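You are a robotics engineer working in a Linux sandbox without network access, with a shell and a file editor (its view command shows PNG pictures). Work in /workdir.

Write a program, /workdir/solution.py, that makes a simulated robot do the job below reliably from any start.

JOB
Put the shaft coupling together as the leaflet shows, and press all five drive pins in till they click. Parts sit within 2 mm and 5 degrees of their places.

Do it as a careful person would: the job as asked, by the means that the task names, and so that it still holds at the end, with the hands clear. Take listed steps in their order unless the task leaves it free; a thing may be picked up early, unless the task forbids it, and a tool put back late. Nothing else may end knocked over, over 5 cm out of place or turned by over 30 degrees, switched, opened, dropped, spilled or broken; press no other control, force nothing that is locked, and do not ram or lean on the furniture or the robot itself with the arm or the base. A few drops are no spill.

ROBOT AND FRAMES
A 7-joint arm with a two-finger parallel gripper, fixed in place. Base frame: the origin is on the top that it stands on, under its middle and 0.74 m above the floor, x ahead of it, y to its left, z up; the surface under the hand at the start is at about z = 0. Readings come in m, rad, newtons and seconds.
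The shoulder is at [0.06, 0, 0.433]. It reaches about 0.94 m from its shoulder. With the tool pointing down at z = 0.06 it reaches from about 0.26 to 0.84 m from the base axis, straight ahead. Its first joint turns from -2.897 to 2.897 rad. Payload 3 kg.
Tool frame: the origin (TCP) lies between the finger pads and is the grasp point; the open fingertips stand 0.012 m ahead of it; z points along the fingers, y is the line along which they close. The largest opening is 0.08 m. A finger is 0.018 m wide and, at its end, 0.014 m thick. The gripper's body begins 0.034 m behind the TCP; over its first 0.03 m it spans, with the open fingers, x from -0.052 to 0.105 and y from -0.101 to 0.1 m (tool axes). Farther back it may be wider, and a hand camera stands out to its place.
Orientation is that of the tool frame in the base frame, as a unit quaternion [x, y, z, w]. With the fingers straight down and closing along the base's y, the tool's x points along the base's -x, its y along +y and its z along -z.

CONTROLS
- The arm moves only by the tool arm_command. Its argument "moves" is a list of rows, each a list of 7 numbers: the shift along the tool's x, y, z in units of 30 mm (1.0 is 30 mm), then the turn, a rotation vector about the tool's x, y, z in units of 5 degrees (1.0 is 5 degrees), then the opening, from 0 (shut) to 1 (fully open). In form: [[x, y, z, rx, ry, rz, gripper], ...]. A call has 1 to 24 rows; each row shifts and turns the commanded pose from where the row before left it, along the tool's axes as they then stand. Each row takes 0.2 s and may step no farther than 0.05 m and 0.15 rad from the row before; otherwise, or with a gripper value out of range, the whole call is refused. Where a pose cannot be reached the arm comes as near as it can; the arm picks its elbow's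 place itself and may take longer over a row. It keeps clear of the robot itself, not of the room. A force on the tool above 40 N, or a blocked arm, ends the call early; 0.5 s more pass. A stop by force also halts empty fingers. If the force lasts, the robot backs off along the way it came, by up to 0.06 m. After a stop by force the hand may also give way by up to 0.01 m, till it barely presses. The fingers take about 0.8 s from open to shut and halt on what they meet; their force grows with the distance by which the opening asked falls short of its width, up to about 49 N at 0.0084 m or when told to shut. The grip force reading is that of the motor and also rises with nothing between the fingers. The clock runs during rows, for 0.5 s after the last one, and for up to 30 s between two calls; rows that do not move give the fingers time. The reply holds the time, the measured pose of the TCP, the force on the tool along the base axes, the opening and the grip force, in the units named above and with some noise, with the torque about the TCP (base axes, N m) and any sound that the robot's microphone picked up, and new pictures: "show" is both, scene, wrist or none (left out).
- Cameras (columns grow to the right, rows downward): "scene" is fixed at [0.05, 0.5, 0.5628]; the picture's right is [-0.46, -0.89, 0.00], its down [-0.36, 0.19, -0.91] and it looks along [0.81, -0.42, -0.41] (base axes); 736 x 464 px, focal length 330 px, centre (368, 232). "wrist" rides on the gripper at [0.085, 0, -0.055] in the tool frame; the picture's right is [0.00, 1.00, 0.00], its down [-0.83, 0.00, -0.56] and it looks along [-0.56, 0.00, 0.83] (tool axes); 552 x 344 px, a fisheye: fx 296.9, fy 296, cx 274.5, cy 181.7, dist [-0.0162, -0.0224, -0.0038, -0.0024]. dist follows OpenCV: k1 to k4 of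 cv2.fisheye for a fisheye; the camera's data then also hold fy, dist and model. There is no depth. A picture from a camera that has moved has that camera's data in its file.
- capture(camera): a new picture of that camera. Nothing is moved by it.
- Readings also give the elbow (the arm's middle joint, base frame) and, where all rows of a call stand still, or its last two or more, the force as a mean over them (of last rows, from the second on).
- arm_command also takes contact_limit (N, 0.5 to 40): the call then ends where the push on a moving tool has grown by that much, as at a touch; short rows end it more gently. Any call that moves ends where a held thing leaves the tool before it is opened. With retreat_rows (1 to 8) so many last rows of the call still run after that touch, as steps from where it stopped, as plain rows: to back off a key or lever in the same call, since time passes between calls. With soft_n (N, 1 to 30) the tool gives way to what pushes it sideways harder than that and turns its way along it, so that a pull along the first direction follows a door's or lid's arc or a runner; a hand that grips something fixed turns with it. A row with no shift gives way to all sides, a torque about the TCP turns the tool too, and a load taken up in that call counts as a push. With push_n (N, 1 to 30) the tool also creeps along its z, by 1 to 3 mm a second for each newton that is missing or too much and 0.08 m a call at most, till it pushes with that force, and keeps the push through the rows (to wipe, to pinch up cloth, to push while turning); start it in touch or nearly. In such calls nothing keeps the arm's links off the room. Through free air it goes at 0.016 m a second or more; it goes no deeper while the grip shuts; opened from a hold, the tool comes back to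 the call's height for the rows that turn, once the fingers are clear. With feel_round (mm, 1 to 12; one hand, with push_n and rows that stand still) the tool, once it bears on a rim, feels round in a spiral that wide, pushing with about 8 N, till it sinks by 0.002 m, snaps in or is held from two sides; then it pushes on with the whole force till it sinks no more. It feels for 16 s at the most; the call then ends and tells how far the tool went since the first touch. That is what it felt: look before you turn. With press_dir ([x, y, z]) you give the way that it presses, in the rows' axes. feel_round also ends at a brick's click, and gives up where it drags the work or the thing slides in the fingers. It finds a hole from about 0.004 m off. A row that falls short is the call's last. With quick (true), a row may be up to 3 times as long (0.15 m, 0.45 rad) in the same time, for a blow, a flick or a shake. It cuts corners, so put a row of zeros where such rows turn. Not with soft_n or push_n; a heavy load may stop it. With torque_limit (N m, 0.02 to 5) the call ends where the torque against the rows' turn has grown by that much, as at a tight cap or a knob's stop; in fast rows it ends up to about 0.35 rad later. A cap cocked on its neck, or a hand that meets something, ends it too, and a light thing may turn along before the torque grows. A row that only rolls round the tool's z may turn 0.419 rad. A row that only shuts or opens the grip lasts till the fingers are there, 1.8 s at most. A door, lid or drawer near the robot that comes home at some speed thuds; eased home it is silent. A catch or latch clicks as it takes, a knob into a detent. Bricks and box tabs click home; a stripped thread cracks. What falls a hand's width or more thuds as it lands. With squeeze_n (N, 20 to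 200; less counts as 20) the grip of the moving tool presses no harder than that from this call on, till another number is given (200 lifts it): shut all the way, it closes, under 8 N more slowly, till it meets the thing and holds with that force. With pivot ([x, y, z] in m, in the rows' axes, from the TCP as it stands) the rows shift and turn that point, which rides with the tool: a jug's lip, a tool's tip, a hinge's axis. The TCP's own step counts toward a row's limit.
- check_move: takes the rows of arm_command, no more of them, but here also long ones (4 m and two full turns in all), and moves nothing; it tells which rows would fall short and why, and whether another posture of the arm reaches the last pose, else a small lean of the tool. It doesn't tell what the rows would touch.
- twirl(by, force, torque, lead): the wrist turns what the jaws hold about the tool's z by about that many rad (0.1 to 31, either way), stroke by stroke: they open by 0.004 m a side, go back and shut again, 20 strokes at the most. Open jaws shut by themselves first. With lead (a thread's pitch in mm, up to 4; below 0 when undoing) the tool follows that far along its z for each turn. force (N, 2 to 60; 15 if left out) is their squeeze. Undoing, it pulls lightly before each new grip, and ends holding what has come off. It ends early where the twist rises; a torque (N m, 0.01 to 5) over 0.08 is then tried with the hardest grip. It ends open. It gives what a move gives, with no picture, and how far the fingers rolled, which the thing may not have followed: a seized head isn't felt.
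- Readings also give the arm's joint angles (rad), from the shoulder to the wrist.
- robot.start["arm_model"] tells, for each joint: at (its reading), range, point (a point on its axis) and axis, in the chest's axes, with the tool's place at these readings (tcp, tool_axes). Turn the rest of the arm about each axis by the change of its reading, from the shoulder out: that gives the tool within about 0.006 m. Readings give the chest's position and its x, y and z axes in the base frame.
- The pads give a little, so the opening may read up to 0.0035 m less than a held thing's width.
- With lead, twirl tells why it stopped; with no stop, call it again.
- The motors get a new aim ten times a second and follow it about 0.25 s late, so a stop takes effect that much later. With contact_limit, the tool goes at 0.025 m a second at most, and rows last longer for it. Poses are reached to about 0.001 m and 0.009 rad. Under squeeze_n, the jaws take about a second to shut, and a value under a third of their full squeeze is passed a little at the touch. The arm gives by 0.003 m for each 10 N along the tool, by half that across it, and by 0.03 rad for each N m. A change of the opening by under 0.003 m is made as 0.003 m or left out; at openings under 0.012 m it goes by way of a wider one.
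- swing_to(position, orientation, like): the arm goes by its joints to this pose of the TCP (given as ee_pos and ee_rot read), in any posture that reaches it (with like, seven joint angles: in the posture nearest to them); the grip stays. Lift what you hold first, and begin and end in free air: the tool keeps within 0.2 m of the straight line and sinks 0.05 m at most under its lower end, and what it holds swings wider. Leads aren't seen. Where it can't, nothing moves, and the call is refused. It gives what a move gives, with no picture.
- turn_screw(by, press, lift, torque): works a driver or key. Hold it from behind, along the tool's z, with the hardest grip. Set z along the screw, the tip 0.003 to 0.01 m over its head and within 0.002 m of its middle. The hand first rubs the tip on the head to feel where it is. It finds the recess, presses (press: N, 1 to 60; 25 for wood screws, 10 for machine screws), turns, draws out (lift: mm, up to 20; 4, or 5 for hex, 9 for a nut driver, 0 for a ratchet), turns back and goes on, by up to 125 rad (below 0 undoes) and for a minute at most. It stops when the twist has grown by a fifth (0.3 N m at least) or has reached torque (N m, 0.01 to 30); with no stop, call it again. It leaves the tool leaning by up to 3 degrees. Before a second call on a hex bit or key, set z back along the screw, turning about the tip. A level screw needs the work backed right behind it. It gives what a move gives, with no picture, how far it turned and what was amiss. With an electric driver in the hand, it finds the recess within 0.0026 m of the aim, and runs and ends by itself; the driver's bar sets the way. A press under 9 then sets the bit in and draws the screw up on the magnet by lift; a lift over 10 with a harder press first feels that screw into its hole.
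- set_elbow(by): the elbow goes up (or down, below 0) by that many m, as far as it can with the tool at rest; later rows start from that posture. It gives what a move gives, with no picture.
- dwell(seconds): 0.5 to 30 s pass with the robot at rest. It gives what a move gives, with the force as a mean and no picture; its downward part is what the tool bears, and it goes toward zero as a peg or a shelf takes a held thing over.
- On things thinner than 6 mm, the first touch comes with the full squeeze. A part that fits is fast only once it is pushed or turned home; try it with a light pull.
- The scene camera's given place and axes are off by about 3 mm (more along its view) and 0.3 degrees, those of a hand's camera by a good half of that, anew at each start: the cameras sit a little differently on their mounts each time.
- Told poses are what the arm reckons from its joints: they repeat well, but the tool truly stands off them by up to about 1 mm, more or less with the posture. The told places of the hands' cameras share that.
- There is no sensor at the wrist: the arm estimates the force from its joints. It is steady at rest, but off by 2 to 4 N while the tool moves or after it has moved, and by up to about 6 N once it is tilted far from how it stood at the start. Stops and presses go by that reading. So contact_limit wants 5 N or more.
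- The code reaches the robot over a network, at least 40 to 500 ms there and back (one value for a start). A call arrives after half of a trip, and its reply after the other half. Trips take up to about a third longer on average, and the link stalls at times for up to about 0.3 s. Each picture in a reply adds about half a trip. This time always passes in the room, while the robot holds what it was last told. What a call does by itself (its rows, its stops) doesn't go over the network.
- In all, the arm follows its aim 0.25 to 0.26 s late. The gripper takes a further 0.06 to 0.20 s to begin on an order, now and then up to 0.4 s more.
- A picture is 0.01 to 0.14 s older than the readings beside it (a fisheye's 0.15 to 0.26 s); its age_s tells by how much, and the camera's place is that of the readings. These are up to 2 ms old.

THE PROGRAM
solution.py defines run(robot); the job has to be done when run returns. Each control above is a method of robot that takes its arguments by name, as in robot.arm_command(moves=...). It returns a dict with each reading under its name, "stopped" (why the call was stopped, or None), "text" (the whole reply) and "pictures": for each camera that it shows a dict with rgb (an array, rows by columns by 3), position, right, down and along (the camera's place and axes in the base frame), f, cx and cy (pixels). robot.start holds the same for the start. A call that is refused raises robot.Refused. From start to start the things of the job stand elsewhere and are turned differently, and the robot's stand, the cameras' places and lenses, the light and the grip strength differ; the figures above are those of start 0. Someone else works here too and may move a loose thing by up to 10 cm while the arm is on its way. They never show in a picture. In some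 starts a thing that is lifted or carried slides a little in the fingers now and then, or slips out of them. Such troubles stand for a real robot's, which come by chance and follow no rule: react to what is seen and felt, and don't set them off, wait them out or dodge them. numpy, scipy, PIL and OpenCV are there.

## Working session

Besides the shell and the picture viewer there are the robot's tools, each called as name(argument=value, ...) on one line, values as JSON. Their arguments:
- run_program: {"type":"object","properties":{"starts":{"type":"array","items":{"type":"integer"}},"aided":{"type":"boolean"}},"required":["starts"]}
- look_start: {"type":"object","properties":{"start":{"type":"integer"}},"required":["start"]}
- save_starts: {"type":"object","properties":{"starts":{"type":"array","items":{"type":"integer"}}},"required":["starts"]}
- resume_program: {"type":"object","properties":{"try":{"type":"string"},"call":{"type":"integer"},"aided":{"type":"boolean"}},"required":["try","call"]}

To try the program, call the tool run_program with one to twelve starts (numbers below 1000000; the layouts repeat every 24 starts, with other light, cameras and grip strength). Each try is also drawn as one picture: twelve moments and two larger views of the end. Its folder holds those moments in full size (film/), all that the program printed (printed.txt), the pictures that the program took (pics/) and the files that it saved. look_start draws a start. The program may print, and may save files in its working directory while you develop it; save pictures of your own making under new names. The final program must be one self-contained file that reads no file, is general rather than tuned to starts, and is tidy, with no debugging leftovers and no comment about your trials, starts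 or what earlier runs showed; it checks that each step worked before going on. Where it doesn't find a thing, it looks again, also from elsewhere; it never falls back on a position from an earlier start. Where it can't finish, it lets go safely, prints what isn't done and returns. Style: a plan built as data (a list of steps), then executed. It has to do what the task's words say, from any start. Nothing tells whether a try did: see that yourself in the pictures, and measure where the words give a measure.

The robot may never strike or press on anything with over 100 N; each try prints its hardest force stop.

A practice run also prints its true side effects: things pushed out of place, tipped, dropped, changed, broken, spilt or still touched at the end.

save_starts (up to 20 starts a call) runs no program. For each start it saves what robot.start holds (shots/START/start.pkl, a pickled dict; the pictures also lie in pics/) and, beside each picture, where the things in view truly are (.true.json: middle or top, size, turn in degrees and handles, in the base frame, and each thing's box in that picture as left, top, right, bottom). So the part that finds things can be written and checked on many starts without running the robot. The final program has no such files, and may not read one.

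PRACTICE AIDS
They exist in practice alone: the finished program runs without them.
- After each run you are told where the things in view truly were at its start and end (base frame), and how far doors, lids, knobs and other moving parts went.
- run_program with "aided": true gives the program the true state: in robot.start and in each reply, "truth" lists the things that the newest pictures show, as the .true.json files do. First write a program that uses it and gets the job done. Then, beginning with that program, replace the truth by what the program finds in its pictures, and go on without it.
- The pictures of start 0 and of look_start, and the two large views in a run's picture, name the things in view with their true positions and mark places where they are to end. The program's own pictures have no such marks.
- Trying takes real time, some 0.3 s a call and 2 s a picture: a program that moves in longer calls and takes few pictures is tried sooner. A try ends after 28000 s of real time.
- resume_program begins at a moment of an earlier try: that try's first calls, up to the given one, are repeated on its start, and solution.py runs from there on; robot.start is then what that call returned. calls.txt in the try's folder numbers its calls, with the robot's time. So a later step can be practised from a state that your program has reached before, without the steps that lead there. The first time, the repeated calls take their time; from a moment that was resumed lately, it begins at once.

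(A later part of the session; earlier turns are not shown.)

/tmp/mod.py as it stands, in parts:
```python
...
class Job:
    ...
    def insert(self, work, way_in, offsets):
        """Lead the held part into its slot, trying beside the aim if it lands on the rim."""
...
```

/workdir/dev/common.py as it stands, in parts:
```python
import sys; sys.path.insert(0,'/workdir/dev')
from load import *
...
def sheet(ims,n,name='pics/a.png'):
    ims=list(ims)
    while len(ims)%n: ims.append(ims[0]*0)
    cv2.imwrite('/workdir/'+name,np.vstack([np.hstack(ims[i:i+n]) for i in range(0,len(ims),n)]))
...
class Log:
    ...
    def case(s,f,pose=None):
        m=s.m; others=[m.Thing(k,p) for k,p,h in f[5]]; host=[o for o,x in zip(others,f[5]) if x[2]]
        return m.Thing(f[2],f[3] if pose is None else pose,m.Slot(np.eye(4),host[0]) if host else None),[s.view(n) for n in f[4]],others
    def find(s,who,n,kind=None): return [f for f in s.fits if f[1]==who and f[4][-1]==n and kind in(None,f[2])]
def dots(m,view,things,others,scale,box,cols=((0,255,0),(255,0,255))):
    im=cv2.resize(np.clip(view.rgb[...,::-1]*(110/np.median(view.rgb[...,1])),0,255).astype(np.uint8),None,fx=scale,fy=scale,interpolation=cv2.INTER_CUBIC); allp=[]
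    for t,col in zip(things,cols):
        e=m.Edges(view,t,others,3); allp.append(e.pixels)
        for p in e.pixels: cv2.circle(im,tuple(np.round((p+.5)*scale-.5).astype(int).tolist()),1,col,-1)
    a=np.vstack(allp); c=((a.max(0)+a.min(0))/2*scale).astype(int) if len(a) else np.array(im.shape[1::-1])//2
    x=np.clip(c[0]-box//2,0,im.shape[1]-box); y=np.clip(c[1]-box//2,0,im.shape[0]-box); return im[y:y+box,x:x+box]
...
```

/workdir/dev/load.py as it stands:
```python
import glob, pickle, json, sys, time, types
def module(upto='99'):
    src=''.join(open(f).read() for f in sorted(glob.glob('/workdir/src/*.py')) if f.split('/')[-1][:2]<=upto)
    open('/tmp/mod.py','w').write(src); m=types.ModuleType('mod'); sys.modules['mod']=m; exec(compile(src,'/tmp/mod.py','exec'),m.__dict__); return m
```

run_program(starts=[48,51,52,54,55,58,62,63,43,69,71,61], aided=true)

```text
start 48: the program ran to its end; ended at 1043 s after 568 calls; force stops 1, the hardest at 40 N; side effects: none; picture: runs/021_start48/film.png
truly, at the start (base frame, m): steel coupling half middle [0.753, 0.28, 0.023], turned 139.0 degrees; centring plug middle [0.27, -0.181, 0.02], turned 89.0 degrees; alloy coupling half middle [0.312, 0.0, 0.019], turned -111.0 degrees; buffer bush middle [0.377, 0.092, 0.01], turned -165.0 degrees; buffer bush middle [0.705, 0.443, 0.01], turned 36.0 degrees; buffer bush middle [0.503, 0.343, 0.01], turned -159.0 degrees; buffer bush middle [0.749, 0.121, 0.01], turned 23.0 degrees; buffer bush middle [0.669, 0.184, 0.01], turned 114.0 degrees; drive pin middle [0.757, 0.054, 0.008], turned -41.0 degrees; drive pin middle [0.435, 0.027, 0.008], turned 176.0 degrees; drive pin middle [0.538, -0.159, 0.008], turned -60.0 degrees; drive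 pin middle [0.506, -0.062, 0.008], turned -65.0 degrees; drive pin middle [0.481, -0.222, 0.008], turned 24.0 degrees; pin block middle [0.502, -0.127, 0.013], turned -134.0 degrees; shaft coupling leaflet middle [0.802, -0.085, 0.133], turned -136.0 degrees
truly, at the end (base frame, m): steel coupling half middle [0.752, 0.281, 0.023], turned 137.0 degrees; centring plug middle [0.753, 0.281, 0.048], turned 12.0 degrees; alloy coupling half middle [0.753, 0.281, 0.069], turned 137.0 degrees; drive pin middle [0.769, 0.317, 0.052], turned -86.0 degrees; drive pin middle [0.792, 0.276, 0.052], turned -35.0 degrees; drive pin middle [0.717, 0.261, 0.052], turned -122.0 degrees; drive pin middle [0.76, 0.241, 0.052], turned -62.0 degrees; drive pin middle [0.723, 0.308, 0.052], turned 145.0 degrees; shaft coupling leaflet middle [0.802, -0.085, 0.133], turned -136.0 degrees; paint marker middle [1.122, 0.218, 0.007], turned -160.0 degrees
set pin 1 into its hole: the arm was stopped: stopped in row 4: the held thing left the tool; the commanded pose is now the measured one
The coupling is assembled and all five pins have clicked.

start 51: the program ran to its end; ended at 921 s after 526 calls; force stops 0; side effects: none; picture: runs/021_start51/film.png
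truly, at the start (base frame, m): steel coupling half middle [0.349, 0.47, 0.023], turned -84.0 degrees; centring plug middle [0.233, 0.547, 0.02], turned 5.0 degrees; alloy coupling half middle [0.25, 0.154, 0.019], turned 10.0 degrees; buffer bush middle [0.424, 0.608, 0.01], turned 114.0 degrees; buffer bush middle [0.488, 0.667, 0.01], turned -107.0 degrees; buffer bush middle [0.4, 0.748, 0.01], turned -10.0 degrees; buffer bush middle [0.232, 0.619, 0.01], turned 138.0 degrees; buffer bush middle [0.228, 0.7, 0.01], turned 62.0 degrees; drive pin middle [0.461, 0.556, 0.008], turned 35.0 degrees; drive pin middle [0.497, 0.112, 0.008], turned -68.0 degrees; drive pin middle [0.313, 0.289, 0.008], turned 169.0 degrees; drive pin middle [0.478, 0.054, 0.008], turned 74.0 degrees; drive pin middle [0.304, 0.244, 0.008], turned -69.0 degrees; pin block middle [0.421, 0.178, 0.013], turned -84.0 degrees; shaft coupling leaflet middle [0.636, 0.42, 0.133], turned -90.0 degrees; rust guard aerosol can middle [0.67, -0.1, 0.095], turned -110.0 degrees
truly, at the end (base frame, m): steel coupling half middle [0.349, 0.47, 0.023], turned -84.0 degrees; centring plug middle [0.349, 0.47, 0.048], turned -9.0 degrees; alloy coupling half middle [0.349, 0.47, 0.069], turned -84.0 degrees; drive pin middle [0.312, 0.454, 0.052], turned -139.0 degrees; drive pin middle [0.369, 0.505, 0.052], turned 35.0 degrees; drive pin middle [0.322, 0.5, 0.052], turned 117.0 degrees; drive pin middle [0.388, 0.462, 0.052], turned -36.0 degrees; drive pin middle [0.353, 0.43, 0.052], turned -76.0 degrees; shaft coupling leaflet middle [0.636, 0.42, 0.133], turned -90.0 degrees; pin block middle [0.42, 0.178, 0.013], turned -84.0 degrees
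put the alloy half on, keyway over keyway: the arm was stopped: stopped in row 3: the held thing left the tool; the commanded pose is now the measured one
The coupling is assembled and all five pins have clicked.

start 52: the program ran to its end; ended at 1182 s after 552 calls; force stops 0; side effects: none; picture: runs/021_start52/film.png
truly, at the start (base frame, m): steel coupling half middle [0.413, 0.374, 0.023], turned -176.0 degrees; centring plug middle [0.308, 0.285, 0.02], turned -137.0 degrees; alloy coupling half middle [0.213, 0.036, 0.019], turned -103.0 degrees; buffer bush middle [0.157, 0.51, 0.01], turned 176.0 degrees; buffer bush middle [0.458, 0.624, 0.01], turned -133.0 degrees; buffer bush middle [0.235, 0.33, 0.01], turned -87.0 degrees; buffer bush middle [0.323, 0.525, 0.01], turned -27.0 degrees; buffer bush middle [0.335, 0.654, 0.01], turned -167.0 degrees; drive pin middle [0.263, 0.158, 0.008], turned -39.0 degrees; drive pin middle [0.303, 0.437, 0.008], turned 24.0 degrees; drive pin middle [0.195, 0.257, 0.008], turned -114.0 degrees; drive pin middle [0.527, 0.038, 0.008], turned -14.0 degrees; drive pin middle [0.367, 0.04, 0.008], turned -103.0 degrees; shaft coupling leaflet middle [0.611, 0.335, 0.133], turned -94.0 degrees; pin block middle [0.43, 0.11, 0.013], turned -90.0 degrees
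truly, at the end (base frame, m): steel coupling half middle [0.398, 0.429, 0.023], turned -174.0 degrees; centring plug middle [0.398, 0.429, 0.048], turned -112.0 degrees; alloy coupling half middle [0.398, 0.429, 0.069], turned -174.0 degrees; drive pin middle [0.433, 0.409, 0.052], turned -65.0 degrees; drive pin middle [0.358, 0.425, 0.052], turned -151.0 degrees; drive pin middle [0.382, 0.466, 0.052], turned 86.0 degrees; drive pin middle [0.39, 0.39, 0.052], turned -73.0 degrees; drive pin middle [0.428, 0.456, 0.052], turned 58.0 degrees; shaft coupling leaflet middle [0.611, 0.335, 0.133], turned -94.0 degrees; pin block middle [0.43, 0.11, 0.013], turned -90.0 degrees
put bush 1 into a pocket: the steel isn't where it was
set pin 2 into its hole: the arm was stopped: stopped in row 2: the held thing left the tool; the commanded pose is now the measured one
The coupling is assembled and all five pins have clicked.

start 54: the program ran to its end; ended at 771 s after 463 calls; force stops 0; side effects: none; picture: runs/021_start54/film.png
truly, at the start (base frame, m): steel coupling half middle [0.683, 0.176, 0.023], turned -77.0 degrees; centring plug middle [0.494, 0.061, 0.02], turned 67.0 degrees; alloy coupling half middle [0.325, -0.093, 0.019], turned -133.0 degrees; buffer bush middle [0.457, 0.012, 0.01], turned -171.0 degrees; buffer bush middle [0.765, 0.291, 0.01], turned 101.0 degrees; buffer bush middle [0.854, 0.152, 0.01], turned 74.0 degrees; buffer bush middle [0.571, 0.111, 0.01], turned -48.0 degrees; buffer bush middle [0.547, 0.276, 0.01], turned -147.0 degrees; drive pin middle [0.457, 0.082, 0.008], turned 30.0 degrees; drive pin middle [0.412, 0.052, 0.008], turned 7.0 degrees; drive pin middle [0.541, 0.014, 0.008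], turned -107.0 degrees; drive pin middle [0.251, -0.209, 0.008], turned -146.0 degrees; drive pin middle [0.342, -0.295, 0.008], turned 116.0 degrees; pin block middle [0.453, -0.155, 0.013], turned -135.0 degrees; shaft coupling leaflet middle [0.714, -0.152, 0.133], turned -131.0 degrees
truly, at the end (base frame, m): steel coupling half middle [0.683, 0.176, 0.023], turned -75.0 degrees; centring plug middle [0.683, 0.176, 0.048], turned 93.0 degrees; alloy coupling half middle [0.683, 0.176, 0.069], turned -75.0 degrees; drive pin middle [0.651, 0.201, 0.052], turned 166.0 degrees; drive pin middle [0.697, 0.213, 0.052], turned -115.0 degrees; drive pin middle [0.723, 0.174, 0.052], turned -12.0 degrees; drive pin middle [0.649, 0.154, 0.052], turned -123.0 degrees; drive pin middle [0.693, 0.137, 0.052], turned -74.0 degrees; shaft coupling leaflet middle [0.714, -0.152, 0.133], turned -131.0 degrees
The coupling is assembled and all five pins have clicked.

start 55: the program ran to its end; ended at 1140 s after 516 calls; force stops 1, the hardest at 40 N; side effects: none; picture: runs/021_start55/film.png
truly, at the start (base frame, m): steel coupling half middle [0.468, 0.255, 0.023], turned 141.0 degrees; centring plug middle [0.536, 0.047, 0.02], turned 30.0 degrees; alloy coupling half middle [0.269, -0.098, 0.019], turned -83.0 degrees; buffer bush middle [0.624, 0.162, 0.01], turned 177.0 degrees; buffer bush middle [0.737, 0.385, 0.01], turned 54.0 degrees; buffer bush middle [0.702, 0.235, 0.01], turned 22.0 degrees; buffer bush middle [0.79, 0.237, 0.01], turned 81.0 degrees; buffer bush middle [0.7, 0.141, 0.01], turned -85.0 degrees; drive pin middle [0.477, -0.054, 0.008], turned 33.0 degrees; drive pin middle [0.333, -0.21, 0.008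], turned -144.0 degrees; drive pin middle [0.532, -0.164, 0.008], turned 67.0 degrees; drive pin middle [0.386, 0.067, 0.008], turned -144.0 degrees; drive pin middle [0.476, -0.237, 0.008], turned -56.0 degrees; pin block middle [0.488, -0.12, 0.013], turned -135.0 degrees
truly, at the end (base frame, m): steel coupling half middle [0.468, 0.255, 0.023], turned 141.0 degrees; centring plug middle [0.468, 0.255, 0.048], turned 46.0 degrees; alloy coupling half middle [0.468, 0.255, 0.069], turned 141.0 degrees; drive pin middle [0.508, 0.253, 0.052], turned -56.0 degrees; drive pin middle [0.437, 0.28, 0.052], turned 140.0 degrees; drive pin middle [0.482, 0.293, 0.052], turned 52.0 degrees; drive pin middle [0.435, 0.234, 0.052], turned -120.0 degrees; drive pin middle [0.479, 0.217, 0.052], turned -48.0 degrees; pin block middle [0.488, -0.12, 0.013], turned -135.0 degrees
put bush 2 into a pocket: the arm was stopped: the held thing left the tool; the commanded pose is now the measured one
The coupling is assembled and all five pins have clicked.

start 58: the program ran to its end; ended at 985 s after 530 calls; force stops 1, the hardest at 40 N; side effects: none; picture: runs/021_start58/film.png
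truly, at the start (base frame, m): steel coupling half middle [0.254, 0.378, 0.023], turned -98.0 degrees; centring plug middle [0.095, 0.382, 0.02], turned -109.0 degrees; alloy coupling half middle [0.243, 0.077, 0.019], turned -9.0 degrees; buffer bush middle [0.393, 0.715, 0.01], turned -163.0 degrees; buffer bush middle [0.318, 0.612, 0.01], turned -132.0 degrees; buffer bush middle [0.283, 0.727, 0.01], turned 85.0 degrees; buffer bush middle [0.163, 0.655, 0.01], turned -84.0 degrees; buffer bush middle [0.054, 0.597, 0.01], turned 144.0 degrees; drive pin middle [0.395, 0.556, 0.008], turned -74.0 degrees; drive pin middle [0.456, 0.326, 0.008], turned -29.0 degrees; drive pin middle [0.473, 0.184, 0.008], turned -102.0 degrees; drive pin middle [0.414, 0.377, 0.008], turned 167.0 degrees; drive pin middle [0.437, 0.077, 0.008], turned -10.0 degrees; pin block middle [0.38, 0.21, 0.013], turned -90.0 degrees; shaft coupling leaflet middle [0.579, 0.45, 0.133], turned -90.0 degrees
truly, at the end (base frame, m): steel coupling half middle [0.254, 0.378, 0.023], turned -98.0 degrees; centring plug middle [0.254, 0.378, 0.048], turned -136.0 degrees; alloy coupling half middle [0.254, 0.379, 0.069], turned -98.0 degrees; drive pin middle [0.214, 0.372, 0.052], turned -162.0 degrees; drive pin middle [0.248, 0.339, 0.052], turned -91.0 degrees; drive pin middle [0.235, 0.414, 0.052], turned 103.0 degrees; drive pin middle [0.29, 0.361, 0.052], turned 3.0 degrees; drive pin middle [0.282, 0.407, 0.052], turned 71.0 degrees; pin block middle [0.38, 0.21, 0.013], turned -90.0 degrees; shaft coupling leaflet middle [0.579, 0.45, 0.133], turned -90.0 degrees
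set pin 5 into its hole: the arm was stopped: stopped in row 3: the held thing left the tool; the commanded pose is now the measured one
The coupling is assembled and all five pins have clicked.

start 62: the program ran to its end; ended at 829 s after 464 calls; force stops 0; side effects: none; picture: runs/021_start62/film.png
truly, at the start (base frame, m): steel coupling half middle [0.39, 0.175, 0.023], turned -17.0 degrees; centring plug middle [0.597, 0.041, 0.02], turned 139.0 degrees; alloy coupling half middle [0.311, -0.125, 0.019], turned -47.0 degrees; buffer bush middle [0.738, 0.273, 0.01], turned -54.0 degrees; buffer bush middle [0.524, 0.01, 0.01], turned 157.0 degrees; buffer bush middle [0.719, 0.131, 0.01], turned 68.0 degrees; buffer bush middle [0.834, 0.319, 0.01], turned 90.0 degrees; buffer bush middle [0.557, 0.252, 0.01], turned -116.0 degrees; drive pin middle [0.565, 0.12, 0.008], turned -45.0 degrees; drive pin middle [0.69, -0.007, 0.008], turned -26.0 degrees; drive pin middle [0.45, -0.043, 0.008], turned -61.0 degrees; drive pin middle [0.431, -0.3, 0.008], turned -78.0 degrees; drive pin middle [0.29, -0.002, 0.008], turned -153.0 degrees
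truly, at the end (base frame, m): steel coupling half middle [0.39, 0.175, 0.023], turned -17.0 degrees; centring plug middle [0.39, 0.175, 0.048], turned 162.0 degrees; alloy coupling half middle [0.39, 0.175, 0.069], turned -17.0 degrees; drive pin middle [0.428, 0.164, 0.052], turned 162.0 degrees; drive pin middle [0.391, 0.135, 0.052], turned -78.0 degrees; drive pin middle [0.352, 0.162, 0.052], turned 25.0 degrees; drive pin middle [0.413, 0.208, 0.052], turned 45.0 degrees; drive pin middle [0.366, 0.207, 0.052], turned 114.0 degrees; pin block middle [0.417, -0.191, 0.013], turned -135.0 degrees
The coupling is assembled and all five pins have clicked.

start 63: the program ran to its end; ended at 983 s after 558 calls; force stops 0; side effects: none; picture: runs/021_start63/film.png
truly, at the start (base frame, m): steel coupling half middle [0.238, 0.268, 0.023], turned 34.0 degrees; centring plug middle [0.434, 0.321, 0.02], turned -85.0 degrees; alloy coupling half middle [0.305, 0.071, 0.019], turned -102.0 degrees; buffer bush middle [0.295, 0.673, 0.01], turned 136.0 degrees; buffer bush middle [0.33, 0.507, 0.01], turned 5.0 degrees; buffer bush middle [0.341, 0.442, 0.01], turned 153.0 degrees; buffer bush middle [0.5, 0.62, 0.01], turned 26.0 degrees; buffer bush middle [0.413, 0.395, 0.01], turned -1.0 degrees; drive pin middle [0.46, 0.247, 0.008], turned -84.0 degrees; drive pin middle [0.485, 0.143, 0.008], turned -167.0 degrees; drive pin middle [0.393, 0.261, 0.008], turned 131.0 degrees; drive pin middle [0.53, -0.072, 0.008], turned -78.0 degrees; drive pin middle [0.394, -0.132, 0.008], turned -26.0 degrees
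truly, at the end (base frame, m): steel coupling half middle [0.238, 0.268, 0.023], turned 34.0 degrees; centring plug middle [0.238, 0.269, 0.048], turned -61.0 degrees; alloy coupling half middle [0.238, 0.268, 0.069], turned 34.0 degrees; drive pin middle [0.224, 0.231, 0.052], turned 77.0 degrees; drive pin middle [0.271, 0.291, 0.052], turned 31.0 degrees; drive pin middle [0.227, 0.307, 0.052], turned 72.0 degrees; drive pin middle [0.269, 0.244, 0.052], turned -27.0 degrees; drive pin middle [0.198, 0.27, 0.052], turned 45.0 degrees; pin block middle [0.43, 0.06, 0.013], turned -90.0 degrees; shaft coupling leaflet middle [0.628, 0.343, 0.133], turned -89.0 degrees
put bush 3 into a pocket: the bush isn't between the fingers
The coupling is assembled and all five pins have clicked.

start 43: the program ran to its end; ended at 1096 s after 601 calls; force stops 1, the hardest at 40 N; side effects: none; picture: runs/021_start43/film.png
truly, at the start (base frame, m): steel coupling half middle [0.725, 0.28, 0.023], turned 47.0 degrees; centring plug middle [0.406, 0.105, 0.02], turned -139.0 degrees; alloy coupling half middle [0.291, -0.133, 0.019], turned -25.0 degrees; buffer bush middle [0.602, 0.258, 0.01], turned 95.0 degrees; buffer bush middle [0.626, 0.456, 0.01], turned -9.0 degrees; buffer bush middle [0.669, 0.186, 0.01], turned 172.0 degrees; buffer bush middle [0.582, 0.048, 0.01], turned 98.0 degrees; buffer bush middle [0.846, 0.249, 0.01], turned 16.0 degrees; drive pin middle [0.814, 0.147, 0.008], turned 136.0 degrees; drive pin middle [0.619, -0.011, 0.008], turned -98.0 degrees; drive pin middle [0.552, -0.133, 0.008], turned -152.0 degrees; drive pin middle [0.631, 0.114, 0.008], turned 4.0 degrees; drive pin middle [0.465, 0.012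, 0.008], turned 123.0 degrees; pin block middle [0.488, -0.12, 0.013], turned -135.0 degrees; shaft coupling leaflet middle [0.802, -0.079, 0.133], turned -134.0 degrees; rust guard aerosol can middle [0.439, -0.509, 0.095], turned -155.0 degrees
truly, at the end (base frame, m): steel coupling half middle [0.724, 0.281, 0.023], turned 47.0 degrees; centring plug middle [0.724, 0.281, 0.048], turned -78.0 degrees; alloy coupling half middle [0.724, 0.281, 0.069], turned 47.0 degrees; drive pin middle [0.751, 0.31, 0.052], turned -84.0 degrees; drive pin middle [0.761, 0.264, 0.052], turned -22.0 degrees; drive pin middle [0.72, 0.241, 0.052], turned -66.0 degrees; drive pin middle [0.685, 0.273, 0.052], turned 179.0 degrees; drive pin middle [0.705, 0.316, 0.052], turned 126.0 degrees; shaft coupling leaflet middle [0.802, -0.079, 0.133], turned -134.0 degrees
set pin 2 into its hole: the arm was stopped: the held thing left the tool; the commanded pose is now the measured one
set pin 4 into its hole: the arm was stopped: stopped in row 4: the held thing left the tool; the commanded pose is now the measured one
The coupling is assembled and all five pins have clicked.

start 69: the program ran to its end; ended at 950 s after 531 calls; force stops 0; side effects: none; picture: runs/021_start69/film.png
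truly, at the start (base frame, m): steel coupling half middle [0.595, 0.093, 0.023], turned -55.0 degrees; centring plug middle [0.442, 0.093, 0.02], turned 46.0 degrees; alloy coupling half middle [0.283, -0.078, 0.019], turned -153.0 degrees; buffer bush middle [0.584, 0.322, 0.01], turned -173.0 degrees; buffer bush middle [0.647, 0.18, 0.01], turned 64.0 degrees; buffer bush middle [0.747, 0.118, 0.01], turned 101.0 degrees; buffer bush middle [0.685, 0.289, 0.01], turned 149.0 degrees; buffer bush middle [0.593, 0.233, 0.01], turned -74.0 degrees; drive pin middle [0.709, 0.048, 0.008], turned -131.0 degrees; drive pin middle [0.555, -0.194, 0.008], turned 102.0 degrees; drive pin middle [0.556, -0.144, 0.008], turned 37.0 degrees; drive pin middle [0.466, 0.179, 0.008], turned -77.0 degrees; drive pin middle [0.351, 0.048, 0.008], turned 78.0 degrees; pin block middle [0.487, -0.146, 0.013], turned -129.0 degrees; rust guard aerosol can middle [0.439, -0.509, 0.095], turned -155.0 degrees
truly, at the end (base frame, m): steel coupling half middle [0.595, 0.093, 0.023], turned -54.0 degrees; centring plug middle [0.595, 0.093, 0.048], turned 22.0 degrees; alloy coupling half middle [0.595, 0.093, 0.069], turned -54.0 degrees; drive pin middle [0.633, 0.105, 0.052], turned 152.0 degrees; drive pin middle [0.595, 0.133, 0.052], turned 119.0 degrees; drive pin middle [0.571, 0.061, 0.052], turned -126.0 degrees; drive pin middle [0.618, 0.061, 0.052], turned -101.0 degrees; drive pin middle [0.557, 0.106, 0.052], turned 137.0 degrees; shaft coupling leaflet middle [0.858, 0.007, 0.133], turned -136.0 degrees; pin block middle [0.487, -0.146, 0.013], turned -129.0 degrees
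put bush 2 into a pocket: the bush isn't between the fingers
set pin 5 into its hole: the pin isn't between the fingers
set pin 5 into its hole: the pin doesn't show between the fingers
The coupling is assembled and all five pins have clicked.

start 71: the program ran to its end; ended at 1394 s after 617 calls; force stops 0; side effects: none; picture: runs/021_start71/film.png
truly, at the start (base frame, m): steel coupling half middle [0.17, 0.333, 0.023], turned -150.0 degrees; centring plug middle [0.226, 0.555, 0.02], turned 109.0 degrees; alloy coupling half middle [0.223, 0.122, 0.019], turned 68.0 degrees; buffer bush middle [0.143, 0.563, 0.01], turned 66.0 degrees; buffer bush middle [0.318, 0.695, 0.01], turned 136.0 degrees; buffer bush middle [0.358, 0.517, 0.01], turned -128.0 degrees; buffer bush middle [0.189, 0.654, 0.01], turned 106.0 degrees; buffer bush middle [0.298, 0.362, 0.01], turned -116.0 degrees; drive pin middle [0.326, 0.081, 0.008], turned 90.0 degrees; drive pin middle [0.285, 0.479, 0.008], turned 110.0 degrees; drive pin middle [0.404, 0.358, 0.008], turned 68.0 degrees; drive pin middle [0.462, 0.106, 0.008], turned 141.0 degrees; drive pin middle [0.435, 0.227, 0.008], turned 124.0 degrees; shaft coupling leaflet middle [0.582, 0.352, 0.133], turned -89.0 degrees; pin block middle [0.38, 0.16, 0.013], turned -90.0 degrees
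truly, at the end (base frame, m): steel coupling half middle [0.17, 0.333, 0.023], turned -150.0 degrees; centring plug middle [0.17, 0.333, 0.048], turned 119.0 degrees; alloy coupling half middle [0.17, 0.333, 0.069], turned -150.0 degrees; drive pin middle [0.21, 0.329, 0.052], turned 21.0 degrees; drive pin middle [0.135, 0.313, 0.052], turned 57.0 degrees; drive pin middle [0.178, 0.294, 0.052], turned 69.0 degrees; drive pin middle [0.14, 0.36, 0.052], turned 139.0 degrees; drive pin middle [0.186, 0.37, 0.052], turned -31.0 degrees; pin block middle [0.38, 0.16, 0.013], turned -90.0 degrees; shaft coupling leaflet middle [0.582, 0.352, 0.133], turned -89.0 degrees
set pin 1 into its hole: the arm was stopped: stopped in row 1: the held thing left the tool; the commanded pose is now the measured one
set pin 2 into its hole: the arm was stopped: stopped in row 3: the held thing left the tool; the commanded pose is now the measured one
set pin 5 into its hole: the arm was stopped: stopped in row 1: the held thing left the tool; the commanded pose is now the measured one
The coupling is assembled and all five pins have clicked.

start 61: the program ran to its end; ended at 912 s after 511 calls; force stops 0; side effects: none; picture: runs/021_start61/film.png
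truly, at the start (base frame, m): steel coupling half middle [0.154, 0.718, 0.023], turned 86.0 degrees; centring plug middle [0.214, 0.574, 0.02], turned 143.0 degrees; alloy coupling half middle [0.218, 0.235, 0.019], turned 58.0 degrees; buffer bush middle [0.153, 0.561, 0.01], turned -2.0 degrees; buffer bush middle [0.303, 0.629, 0.01], turned 17.0 degrees; buffer bush middle [0.247, 0.802, 0.01], turned 90.0 degrees; buffer bush middle [0.269, 0.503, 0.01], turned -104.0 degrees; buffer bush middle [0.368, 0.42, 0.01], turned 96.0 degrees; drive pin middle [0.13, 0.488, 0.008], turned 40.0 degrees; drive pin middle [0.358, 0.048, 0.008], turned 14.0 degrees; drive pin middle [0.435, 0.116, 0.008], turned 163.0 degrees; drive pin middle [0.478, 0.184, 0.008], turned -14.0 degrees; drive pin middle [0.333, 0.35, 0.008], turned 38.0 degrees; pin block middle [0.38, 0.21, 0.013], turned -90.0 degrees; shaft coupling leaflet middle [0.56, 0.478, 0.133], turned -91.0 degrees; rust guard aerosol can middle [0.62, -0.1, 0.095], turned -110.0 degrees
truly, at the end (base frame, m): steel coupling half middle [0.156, 0.718, 0.023], turned 90.0 degrees; centring plug middle [0.156, 0.718, 0.048], turned 151.0 degrees; alloy coupling half middle [0.156, 0.718, 0.069], turned 90.0 degrees; drive pin middle [0.156, 0.758, 0.052], turned -100.0 degrees; drive pin middle [0.118, 0.73, 0.052], turned 179.0 degrees; drive pin middle [0.179, 0.686, 0.052], turned -29.0 degrees; drive pin middle [0.132, 0.686, 0.052], turned -145.0 degrees; drive pin middle [0.194, 0.731, 0.052], turned 0.0 degrees
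The coupling is assembled and all five pins have clicked.
```

```bash
cd /workdir; N=0 python dev/summ.py 021; for d in runs/021_*; do echo == $d; grep -E "PLAN|SETBACK" $d/trace.txt | grep -B1 SETBACK | grep -v '^--' | sed -E 's/ +/ /g; s/ q \[.*//; s/the arm was stopped: //; s/; the comm.*//' | cut -c1-140; done
```

```text
021_start43  b... b b b b? b. g a..X p p! p>B12 p! p>B18 p! p>B18 ## p>B18 p! p>B12 p! [1096] END cpu 193 real 2930
021_start48  b... b b.. b b.... g... a p ## p p! p>B43 p! p>B43 p! p>B43 p! p>B43 p! [1043] END cpu 123 real 2709
021_start51  b b b b.. b? b. g a ## a p>B12 p! p>B18 p! p>B18 p.! p>B43 p! p>B12 p! [920] END cpu 144 real 2410
021_start52  b b. b b b b g? g a p! p ## p...! p>B18 p! p>B12 p! p>B12 p! [1182] END cpu 187 real 2911
021_start54  b... b b... b b.... g a? a p p! p! p! p! p>B18 p! [771] END cpu 103 real 2190
021_start55  b b b. b. b.. b g a p! p>B43 pRR! p...! p>B43 p..! p>B43 p? p! [1140] END cpu 144 real 2771
021_start58  b b b... b b? b.. g a p>B43? p>B18 p! p>B18 p! p>B12 p...! p>B18 p.! p>B12 p! [985] END cpu 134 real 2644
021_start61  b b.. b.. b.... b g.... a p! p..! p>B18 p..! p>B43 p! p>B43 p! [912] END cpu 108 real 2442
021_start62  b b b b b g a a p! p! p? p>B43 p! p>B18 p! p>B12 p! [829] END cpu 112 real 2284
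021_start63  b b b ## b b b g a p>B18 p.... p! p>B18 p.....X! p....! p>B18 p! p>B18 p! [983] END cpu 153 real 2637
021_start69  b b ## b b. b b. g a p! p! p! p! p>B43 ## p>B18 p? p p.! [950] END cpu 181 real 2555
021_start71  b b b b b.. g. a p>B18 p ## p p! p>B18 ## p>B18 p! p>B12 p! p>B43 p! p>B12 ## p>B12 p! [1394] END cpu 220 real 3253
== runs/021_start43
[776] PLAN w18 pin at [631.43 114.66 7.8 ] -> bench cost 0.3 (0.0,0.0) tilts 0,0
[798] !! SETBACK in pick stopped in row 4: the held thing left the tool
== runs/021_start48
[403] PLAN w18 pin at [435.55 28.17 7.8 ] -> alloy2 cost 1.5 (0.9,0.2) tilts 45,-39
[422] !! SETBACK in pick stopped in row 4: the held thing left the tool
== runs/021_start51
[294] PLAN w46 alloy at [250.33 154.52 18.53] -> steel0 cost 1.5 (0.0,0.3) tilts 45,45
[308] !! SETBACK in pick stopped in row 3: the held thing left the tool
== runs/021_start52
[582] PLAN w18 pin at [193.08 256.4 7.8 ] -> alloy4 cost 2.7 (1.0,1.0) tilts 45,-39
[604] !! SETBACK in pick stopped in row 2: the held thing left the tool
== runs/021_start54
== runs/021_start55
== runs/021_start58
== runs/021_start61
== runs/021_start62
== runs/021_start63
[153] PLAN w22 bush at [332.68 507.91 10.05] -> steel4 cost 1.8 (0.0,0.9) tilts 30,30
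[169] !! SETBACK in pick the bush isn't between the fingers
== runs/021_start69
[99] PLAN w22 bush at [583.56 318.92 10.05] -> steel2 cost 0.9 (0.0,0.8) tilts 0,0
[111] !! SETBACK in pick the bush isn't between the fingers
[632] PLAN w43 pin at [708.7 46.3 7.8] -> bench cost 4.8 (1.5,0.0) tilts 2,2
[656] !! SETBACK in pick the pin isn't between the fingers
== runs/021_start71
[437] PLAN w18 pin at [ 60. 600. 7.8] -> alloy3 cost 1.1 (0.5,0.0) tilts 45,-39
[459] !! SETBACK in pick stopped in row 1: the held thing left the tool
[660] PLAN w18 pin at [284.9 478.58 7.8 ] -> bench cost 0.2 (0.0,0.0) tilts -0,-0
[683] !! SETBACK in pick stopped in row 3: the held thing left the tool
[1170] PLAN w12 pin at [438.16 226.03 7.8 ] -> bench cost 1.1 (0.5,0.0) tilts -0,-0
[1193] !! SETBACK in pick stopped in row 1: the held thing left the tool
```

```bash
cd /workdir && echo "--- 69 pin 5"; sed -n '/STEP 17/,/STEP 18/p' runs/021_start69/trace.txt | sed -E 's/ +/ /g' | cut -c1-190; echo "--- 69 bush"; sed -n '/^\[99\] PLAN/,/SETBACK/p' runs/021_start69/trace.txt | sed -E 's/ +/ /g' | cut -c1-190;  awk -F'[][]' '$2>104 && $2<116' runs/021_start69/all.txt | sed -E 's/ +/ /g; s/ T .* o / o /; s/ q .*//' ; echo "--- 63 bush"; sed -n '/^\[153\] PLAN/,/SETBACK/p' runs/021_start63/trace.txt | sed -E 's/ +/ /g' | cut -c1-190; awk -F'[][]' '$2>161 && $2<174' runs/021_start63/all.txt | sed -E 's/ +/ /g; s/ T .* o / o /; s/ q .*//'
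```

```text
--- 69 pin 5
[632] STEP 17 set pin 5 into its hole
[632] PLAN w43 pin at [708.7 46.3 7.8] -> bench cost 4.8 (1.5,0.0) tilts 2,2 q [0.07 0.88 0. 1.72 0.07 0.56 1.07] [0.52 0.72 0.01 2.09 0.07 0.37 0.81] 11.5s
[650] fit_level pin v59 sup 0.93 d [ 0.15 2.25 -0.11] r [ 0. 0. -4.95] TRUE-ERR [ 0.15 -1.31 -0.3 ] 
[650] fit_level pin v59 sup 0.41 d [ 1.1 2.54 -0.12] r [ 0. -0. 0.47] TRUE-ERR [ 1.1 -1.03 -0.32] 
[650] fit_level pin v59 sup 0.93 d [ 0.46 0.42 -0.08] r [-0. 0. -0.05] TRUE-ERR [ 0.16 -1.28 -0.27] 
[656] !! SETBACK in pick the pin isn't between the fingers
[661] vias 1 0.5s
[689] map 5s steel(0.595,0.093) block(0.486,-0.147) pinL(0.711,0.031) posts 16 leaflet True
[717] map 10s steel(0.595,0.093) block(0.486,-0.146) pinL(0.711,0.030) posts 20 leaflet True
[741] fit_level alloy v74 sup 0.85 d [-0.06 -0.21 -0.08] r [0. 0. 0.33] TRUE-ERR [ 0.1 -0.23 0.05] yaw -0.2 
[741] stock pin []
[741] map 9s steel(0.595,0.093) block(0.486,-0.146) pinL(0.711,0.030) posts 20 leaflet True
[741] PLAN w18 pin at [711.38 30.13 7.8 ] -> bench cost 9.6 (4.6,0.0) tilts 0,0 q [0.05 0.86 0.02 1.82 0.1 0.33 1.15] [0.44 0.84 0.02 1.87 0.08 0.3 1.25] 6.5s
[767] fit_level pin v75 sup 0.87 d [ 0.21 4.37 -0.06] r [-0. 0. 0.92] TRUE-ERR [-0.21 -1.83 -0.25] 
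[767] fit_level pin v75 sup 0.44 d [ 0.61 5.39 -0.1 ] r [0. 0. 5.66] TRUE-ERR [ 0.18 -0.8 -0.3 ] 
[767] fit_level pin v75 sup 0.87 d [0.38 0.1 0. ] r [-0. 0. 3.69] TRUE-ERR [-0.24 -1.77 -0.2 ] 
[775] pick True 0.0186
[775] vias 1 0.4s
[786] PLAN w18 pin at [640.04 270.48 7.8 ] -> alloy1 cost 0.7 (0.2,0.0) tilts 45,-39 q [ 0.66 1.27 0.01 1.01 -0.61 1.44 -0.64] [ 0.16 1.07 -0. 1.09 0.04 1.66 -3.09] 0.3s
[786] vias 1 0.4s
[793] fit_level pin v76 sup 0.94 d [ 0.9 0.01 -0.08] r [-0. 0. 0.59] TRUE-ERR [ 0.42 0.11 -0.28] 
[793] fit_level pin v76 sup 0.37 d [ 0.92 0.93 -0.08] r [0. 0. 7.06] TRUE-ERR [ 0.45 1.03 -0.28] 
[793] fit_level pin v76 sup 0.21 d [ 5.85 -1.23 0.02] r [ 0. 0. -1.53] TRUE-ERR [-11.11 4.24 -0.17] 
[793] pick False 0.0277
[793] PLAN w18 pin at [657.42 265.11 7.72] -> alloy1 cost 1.3 (0.9,0.0) tilts 45,-39 q [ 0.65 1.37 -0. 0.82 -0.58 1.52 -0.68] [ 0.16 1.07 -0. 1.09 0.04 1.66 -3.09] 0.5s
[796] fit_level pin v77 sup 0.90 d [-0.23 1.07 -0.08] r [-0. 0. -2.13] TRUE-ERR [ 0.6 0.32 -0.28] 
[796] fit_level pin v77 sup 0.39 d [-0.11 1.92 -0.1 ] r [0. 0. 7.24] TRUE-ERR [ 0.72 1.17 -0.29] 
[796] fit_level pin v77 sup 0.91 d [ 0.17 0.2 -0.07] r [-0. 0. 0.05] TRUE-ERR [ 0.59 0.31 -0.35] 
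[804] pick True 0.0167
[811] measure_grip pin v78 sup 0.33 d [ 0.04 0.19 -0.29] r [-0. 0.47 0. ] TRUE-ERR [-0.18 0.66 -0.02] 
[811] measure_grip pin v78 sup 0.32 d [ 3.12 0.2 -2.13] r [-0. 0.99 0. ] TRUE-ERR [ 3.35 1.01 -0.55] 
[829] vias 1 0.4s
[854] map 5s steel(0.595,0.093) block(0.486,-0.147) pinL(0.452,0.273) posts 11 leaflet True
[869] fit_level alloy v87 sup 0.86 d [ 0.16 -0.09 -0.07] r [ 0. -0. 0.32] TRUE-ERR [ 0.27 -0.32 -0.02] yaw -0.2 
[869] stock pin []
[869] map 5s steel(0.595,0.093) block(0.486,-0.147) pinL(0.452,0.273) posts 11 leaflet True
[869] PLAN w18 pin at [452.25 273.38 7.8 ] -> alloy1 cost 0.5 (0.0,0.0) tilts 45,-39 q [ 0.58 1.02 -0. 1.48 0.06 1.43 0.05] [ 0.16 1.07 -0. 1.09 0.04 1.66 -3.09] 0.2s
[882] fit_level pin v88 sup 0.92 d [ 0.48 0.16 -0.11] r [-0. 0. 1.59] TRUE-ERR [ 0.91 -0.57 -0.31] 
[882] fit_level pin v88 sup 0.34 d [ 1.08 0.47 -0.09] r [-0. -0. -6.89] TRUE-ERR [ 1.51 -0.26 -0.28] 
[882] fit_level pin v88 sup 0.92 d [ 0.66 1.05 -0.12] r [-0. 0. 0.15] TRUE-ERR [ 0.91 -0.58 -0.32] 
[890] pick True 0.0167
[890] vias 1 0.4s
[899] measure_grip pin v89 sup 0.82 d [0.21 0.47 0.33] r [ 0. 0.19 -0. ] TRUE-ERR [-0.44 -0.79 0.52] 
[899] measure_grip pin v89 sup 0.82 d [0.2 0.47 0.36] r [ 0. 0.5 -0. ] TRUE-ERR [-0.47 -0.79 0.51] 
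[899] fit_level alloy v89 sup 0.86 d [-0.11 -0.17 0.25] r [ 0. -0. 0.14] TRUE-ERR [ 0.16 -0.49 0.23] yaw -0.0 
[905] arm_command STOP stopped in row 6: TOUCH [] F [-1.2, 2.2, 1.3] at [640.8 106.5 98.6]
[910] insert True way 10.0 off [-0.03 -0.34 0.23] F [-3.6, 2.9, 1.7]
[915] fit_seated pin v90 sup 0.75 d [-0.04 -0.23 -0.28] r [ 0.54 -0.46 0. ] TRUE-ERR [ 0.17 -0.37 0.35] 
[915] STEP 18 press pin 5 till it clicks
--- 69 bush
[99] PLAN w22 bush at [583.56 318.92 10.05] -> steel2 cost 0.9 (0.0,0.8) tilts 0,0 q [ 0.55 0.79 -0. 1.9 -0. 0.46 1.42] [ 0.24 0.56 -0. 2.18 -0. 0.4 1.37] 2.7s
[105] fit_level bush v14 sup 0.97 d [-0.88 0.31 -0.06] r [-0. -0. -0.] TRUE-ERR [-0.4 -0.69 -0.01] 
[111] !! SETBACK in pick the bush isn't between the fingers
[105.2] arm_command 1 {'show': 'wrist'} at [583.2 318.6 82.3] F [0.3, 1.8, 1.3] o 0.0315
[107.6] arm_command 3 {'contact_limit': 12} at [584.2 321.6 42.8] F [-1.4, 2.4, 2.3] o 0.0315
[108.7] arm_command 1 {'contact_limit': 12} at [583.9 321.4 28.2] F [-1.2, 2.8, 1.9] o 0.0315
[109.5] arm_command 1 {'contact_limit': 12} at [583.3 321.6 22.4] F [-0.8, 3.1, 2.3] o 0.0315
[111.1] arm_command 3 {} at [583.2 321.8 22.4] F [-0.7, 3.0, 2.2] o 0.0
[112.6] arm_command 3 {} at [583.2 321.7 22.3] F [-0.7, 3.0, 2.2] o 0.0319
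[114.0] arm_command 4 {} at [582.9 321.6 52.4] F [-0.9, 0.6, 0.5] o 0.0319
[115.5] arm_command 3 {} at [583.1 321.7 52.6] F [-1.0, 0.6, 0.5] o 0.0794
--- 63 bush
[153] PLAN w22 bush at [332.68 507.91 10.05] -> steel4 cost 1.8 (0.0,0.9) tilts 30,30 q [ 1.07 1. -0. 1.42 0.01 1.25 0.02] [ 0.83 0.37 -0.02 2.52 0.17 0.78 0.07] 5.6s
[163] fit_level bush v17 sup 0.80 d [-2.77 -1.6 -0.04] r [ 0. -0. -0.] TRUE-ERR [0.2 0.3 0.01] 
[169] !! SETBACK in pick the bush isn't between the fingers
[162.5] swing_to 0 {} at [344.1 527.3 78.2] F [0.8, -2.9, -0.8] o 0.032
[163.3] arm_command 1 {'show': 'wrist'} at [344.1 527.3 78.6] F [0.8, -2.9, -0.7] o 0.032
[165.8] arm_command 3 {'contact_limit': 12} at [329.9 507.5 46.2] F [1.0, -2.2, 0.7] o 0.032
[167.1] arm_command 2 {'contact_limit': 12} at [330.6 506.5 30.9] F [1.0, -1.2, 0.9] o 0.032
[167.9] arm_command 1 {'contact_limit': 12} at [330. 507.6 25.9] F [1.5, -1.9, 0.9] o 0.032
[169.3] arm_command 3 {} at [329.9 507.6 25.6] F [1.5, -1.7, 1.0] o 0.0
[170.9] arm_command 3 {} at [329.9 507.7 25.6] F [1.4, -1.8, 1.0] o 0.032
[172.5] arm_command 4 {} at [329.5 507.7 55.5] F [1.1, -2.0, 1.2] o 0.032
```

```bash
cd /workdir && for x in "71 452 461" "71 1186 1195" "51 302 310" "69 648 660"; do set -- $x; echo "--- $x"; awk -F'[][]' -v a=$2 -v b=$3 '$2>a && $2<b' runs/021_start$1/all.txt | sed -E 's/ +/ /g; s/ T .* o / o /; s/ q \[[^]]*\]//' ; done
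```

```text
--- 71 452 461
[453.2] arm_command 2 {'contact_limit': 12} at [ 69.9 586.3 22.3] F [-0.9, 0.2, 1.3] o 0.0276 
[454.3] arm_command 1 {'contact_limit': 12} at [ 70. 586.2 16.3] F [-1.7, -0.1, 0.8] o 0.0276 
[456.3] arm_command 3 {} at [ 70. 586.3 16.5] F [-1.9, -0.1, 0.9] o 0.0169 
[457.7] arm_command 2 {} at [ 69.4 585.9 30.5] F [-1.5, 0.4, -2.4] o 0.0169 
[458.6] arm_command 3 {} at [ 71.7 584.3 32.8] F [-2.4, 1.7, -1.1] o 0.0 stopped in row 1: the held thing left the tool; the commande
[460.6] arm_command 3 {} at [ 71.7 584.3 32.8] F [-2.4, 1.8, -1.5] o 0.0281 
--- 71 1186 1195
[1186.3] arm_command 3 {'contact_limit': 12} at [432.2 226.7 33.5] F [0.9, 0.5, 2.7] o 0.0221 
[1187.8] arm_command 1 {'contact_limit': 12} at [433.1 226.7 19.4] F [0.1, 0.8, 3.2] o 0.0221 
[1189.0] arm_command 1 {'contact_limit': 12} at [433.1 226.6 13.6] F [0.4, 0.2, 2.7] o 0.0221 
[1190.8] arm_command 3 {} at [433.1 226.6 13.8] F [0.3, 0.0, 2.8] o 0.0109 
[1192.1] arm_command 2 {} at [432.2 227. 27.2] F [0.0, 0.4, -0.5] o 0.0109 
[1193.1] arm_command 4 {} at [432.5 226.9 30.3] F [0.3, -0.1, -0.6] o 0.0 stopped in row 1: the held thing left the tool; the commande
--- 51 302 310
[302.6] arm_command 3 {'contact_limit': 12} at [250.5 154.7 55.6] F [0.3, -0.6, 0.7] o 0.0559 
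[303.9] arm_command 2 {'contact_limit': 12} at [251.2 154.1 40. ] F [-0.4, -1.8, 0.1] o 0.0559 
[304.7] arm_command 1 {'contact_limit': 12} at [250.4 155. 35.5] F [-0.3, -1.9, 0.7] o 0.0559 
[306.1] arm_command 3 {} at [250.4 155. 35.4] F [0.4, -1.6, 1.8] o 0.0458 
[307.1] arm_command 2 {} at [250.3 154.8 50.3] F [0.1, -1.9, -4.3] o 0.0458 
[308.4] arm_command 3 {} at [274.9 175.7 81. ] F [-0.5, -1.8, -0.1] o 0.0117 stopped in row 3: the held thing left the tool; the commande
--- 69 648 660
[649.5] swing_to 0 {} at [705.5 51.8 73.1] F [-1.6, 2.1, 2.7] o 0.0532 
[650.3] arm_command 1 {'show': 'wrist'} at [705.5 51.8 73.3] F [-1.7, 1.9, 2.8] o 0.0532 
[652.8] arm_command 3 {'contact_limit': 12} at [706.2 52.6 33.8] F [-0.2, 4.1, 3.7] o 0.0532 
[654.0] arm_command 1 {'contact_limit': 12} at [705. 53. 19.1] F [-0.2, 3.7, 1.1] o 0.0532 
[654.7] arm_command 1 {'contact_limit': 12} at [705.8 53.6 14.4] F [-0.1, 3.7, 4.7] o 0.0532 
[656.3] arm_command 3 {} at [705.7 53.6 14.2] F [-0.8, 4.1, 3.9] o 0.0182 
[657.9] arm_command 3 {} at [705.7 53.6 14.1] F [-0.6, 4.1, 3.7] o 0.0536 
[659.2] arm_command 4 {} at [705.7 53.7 44.2] F [-1.6, 3.4, 2.0] o 0.0536 
```

```bash
cd /workdir && export OMP_NUM_THREADS=1; cat > /tmp/a.py <<'E'
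import sys; sys.path.insert(0,'/workdir/dev')
from common import *
m=module('70'); L=Log(m,'021_start69'); ims=[]
for who,n in (('measure_grip',78),('measure_grip',89),('fit_level',59),('fit_level',75)):
    f=L.find(who,n)[0]; t,v,o=L.case(f,f[9]); ims.append(dots(m,v[0],[t],o,3,480))
sheet(ims,4)
E
python /tmp/a.py; grep -h "measure_grip" runs/021_*/trace.txt | awk 'NR%2==1{print $3, $6}' | sort -k1,1 -k2,2n | awk '{a[$1]=a[$1] " " $2; n[$1]++} END{for(k in a) print k, n[k], substr(a[k],1,70)}'
```

```text
bush 61  0.85 0.88 0.88 0.88 0.90 0.90 0.90 0.91 0.91 0.92 0.92 0.93 0.94 0.95
pin 67  0.33 0.55 0.71 0.71 0.72 0.73 0.74 0.75 0.75 0.77 0.79 0.80 0.81 0.82
alloy 14  0.29 0.74 0.81 0.81 0.82 0.86 0.86 0.86 0.86 0.88 0.88 0.89 0.89 0.90
plug 12  0.77 0.77 0.78 0.81 0.81 0.82 0.83 0.83 0.87 0.88 0.89 0.90
```

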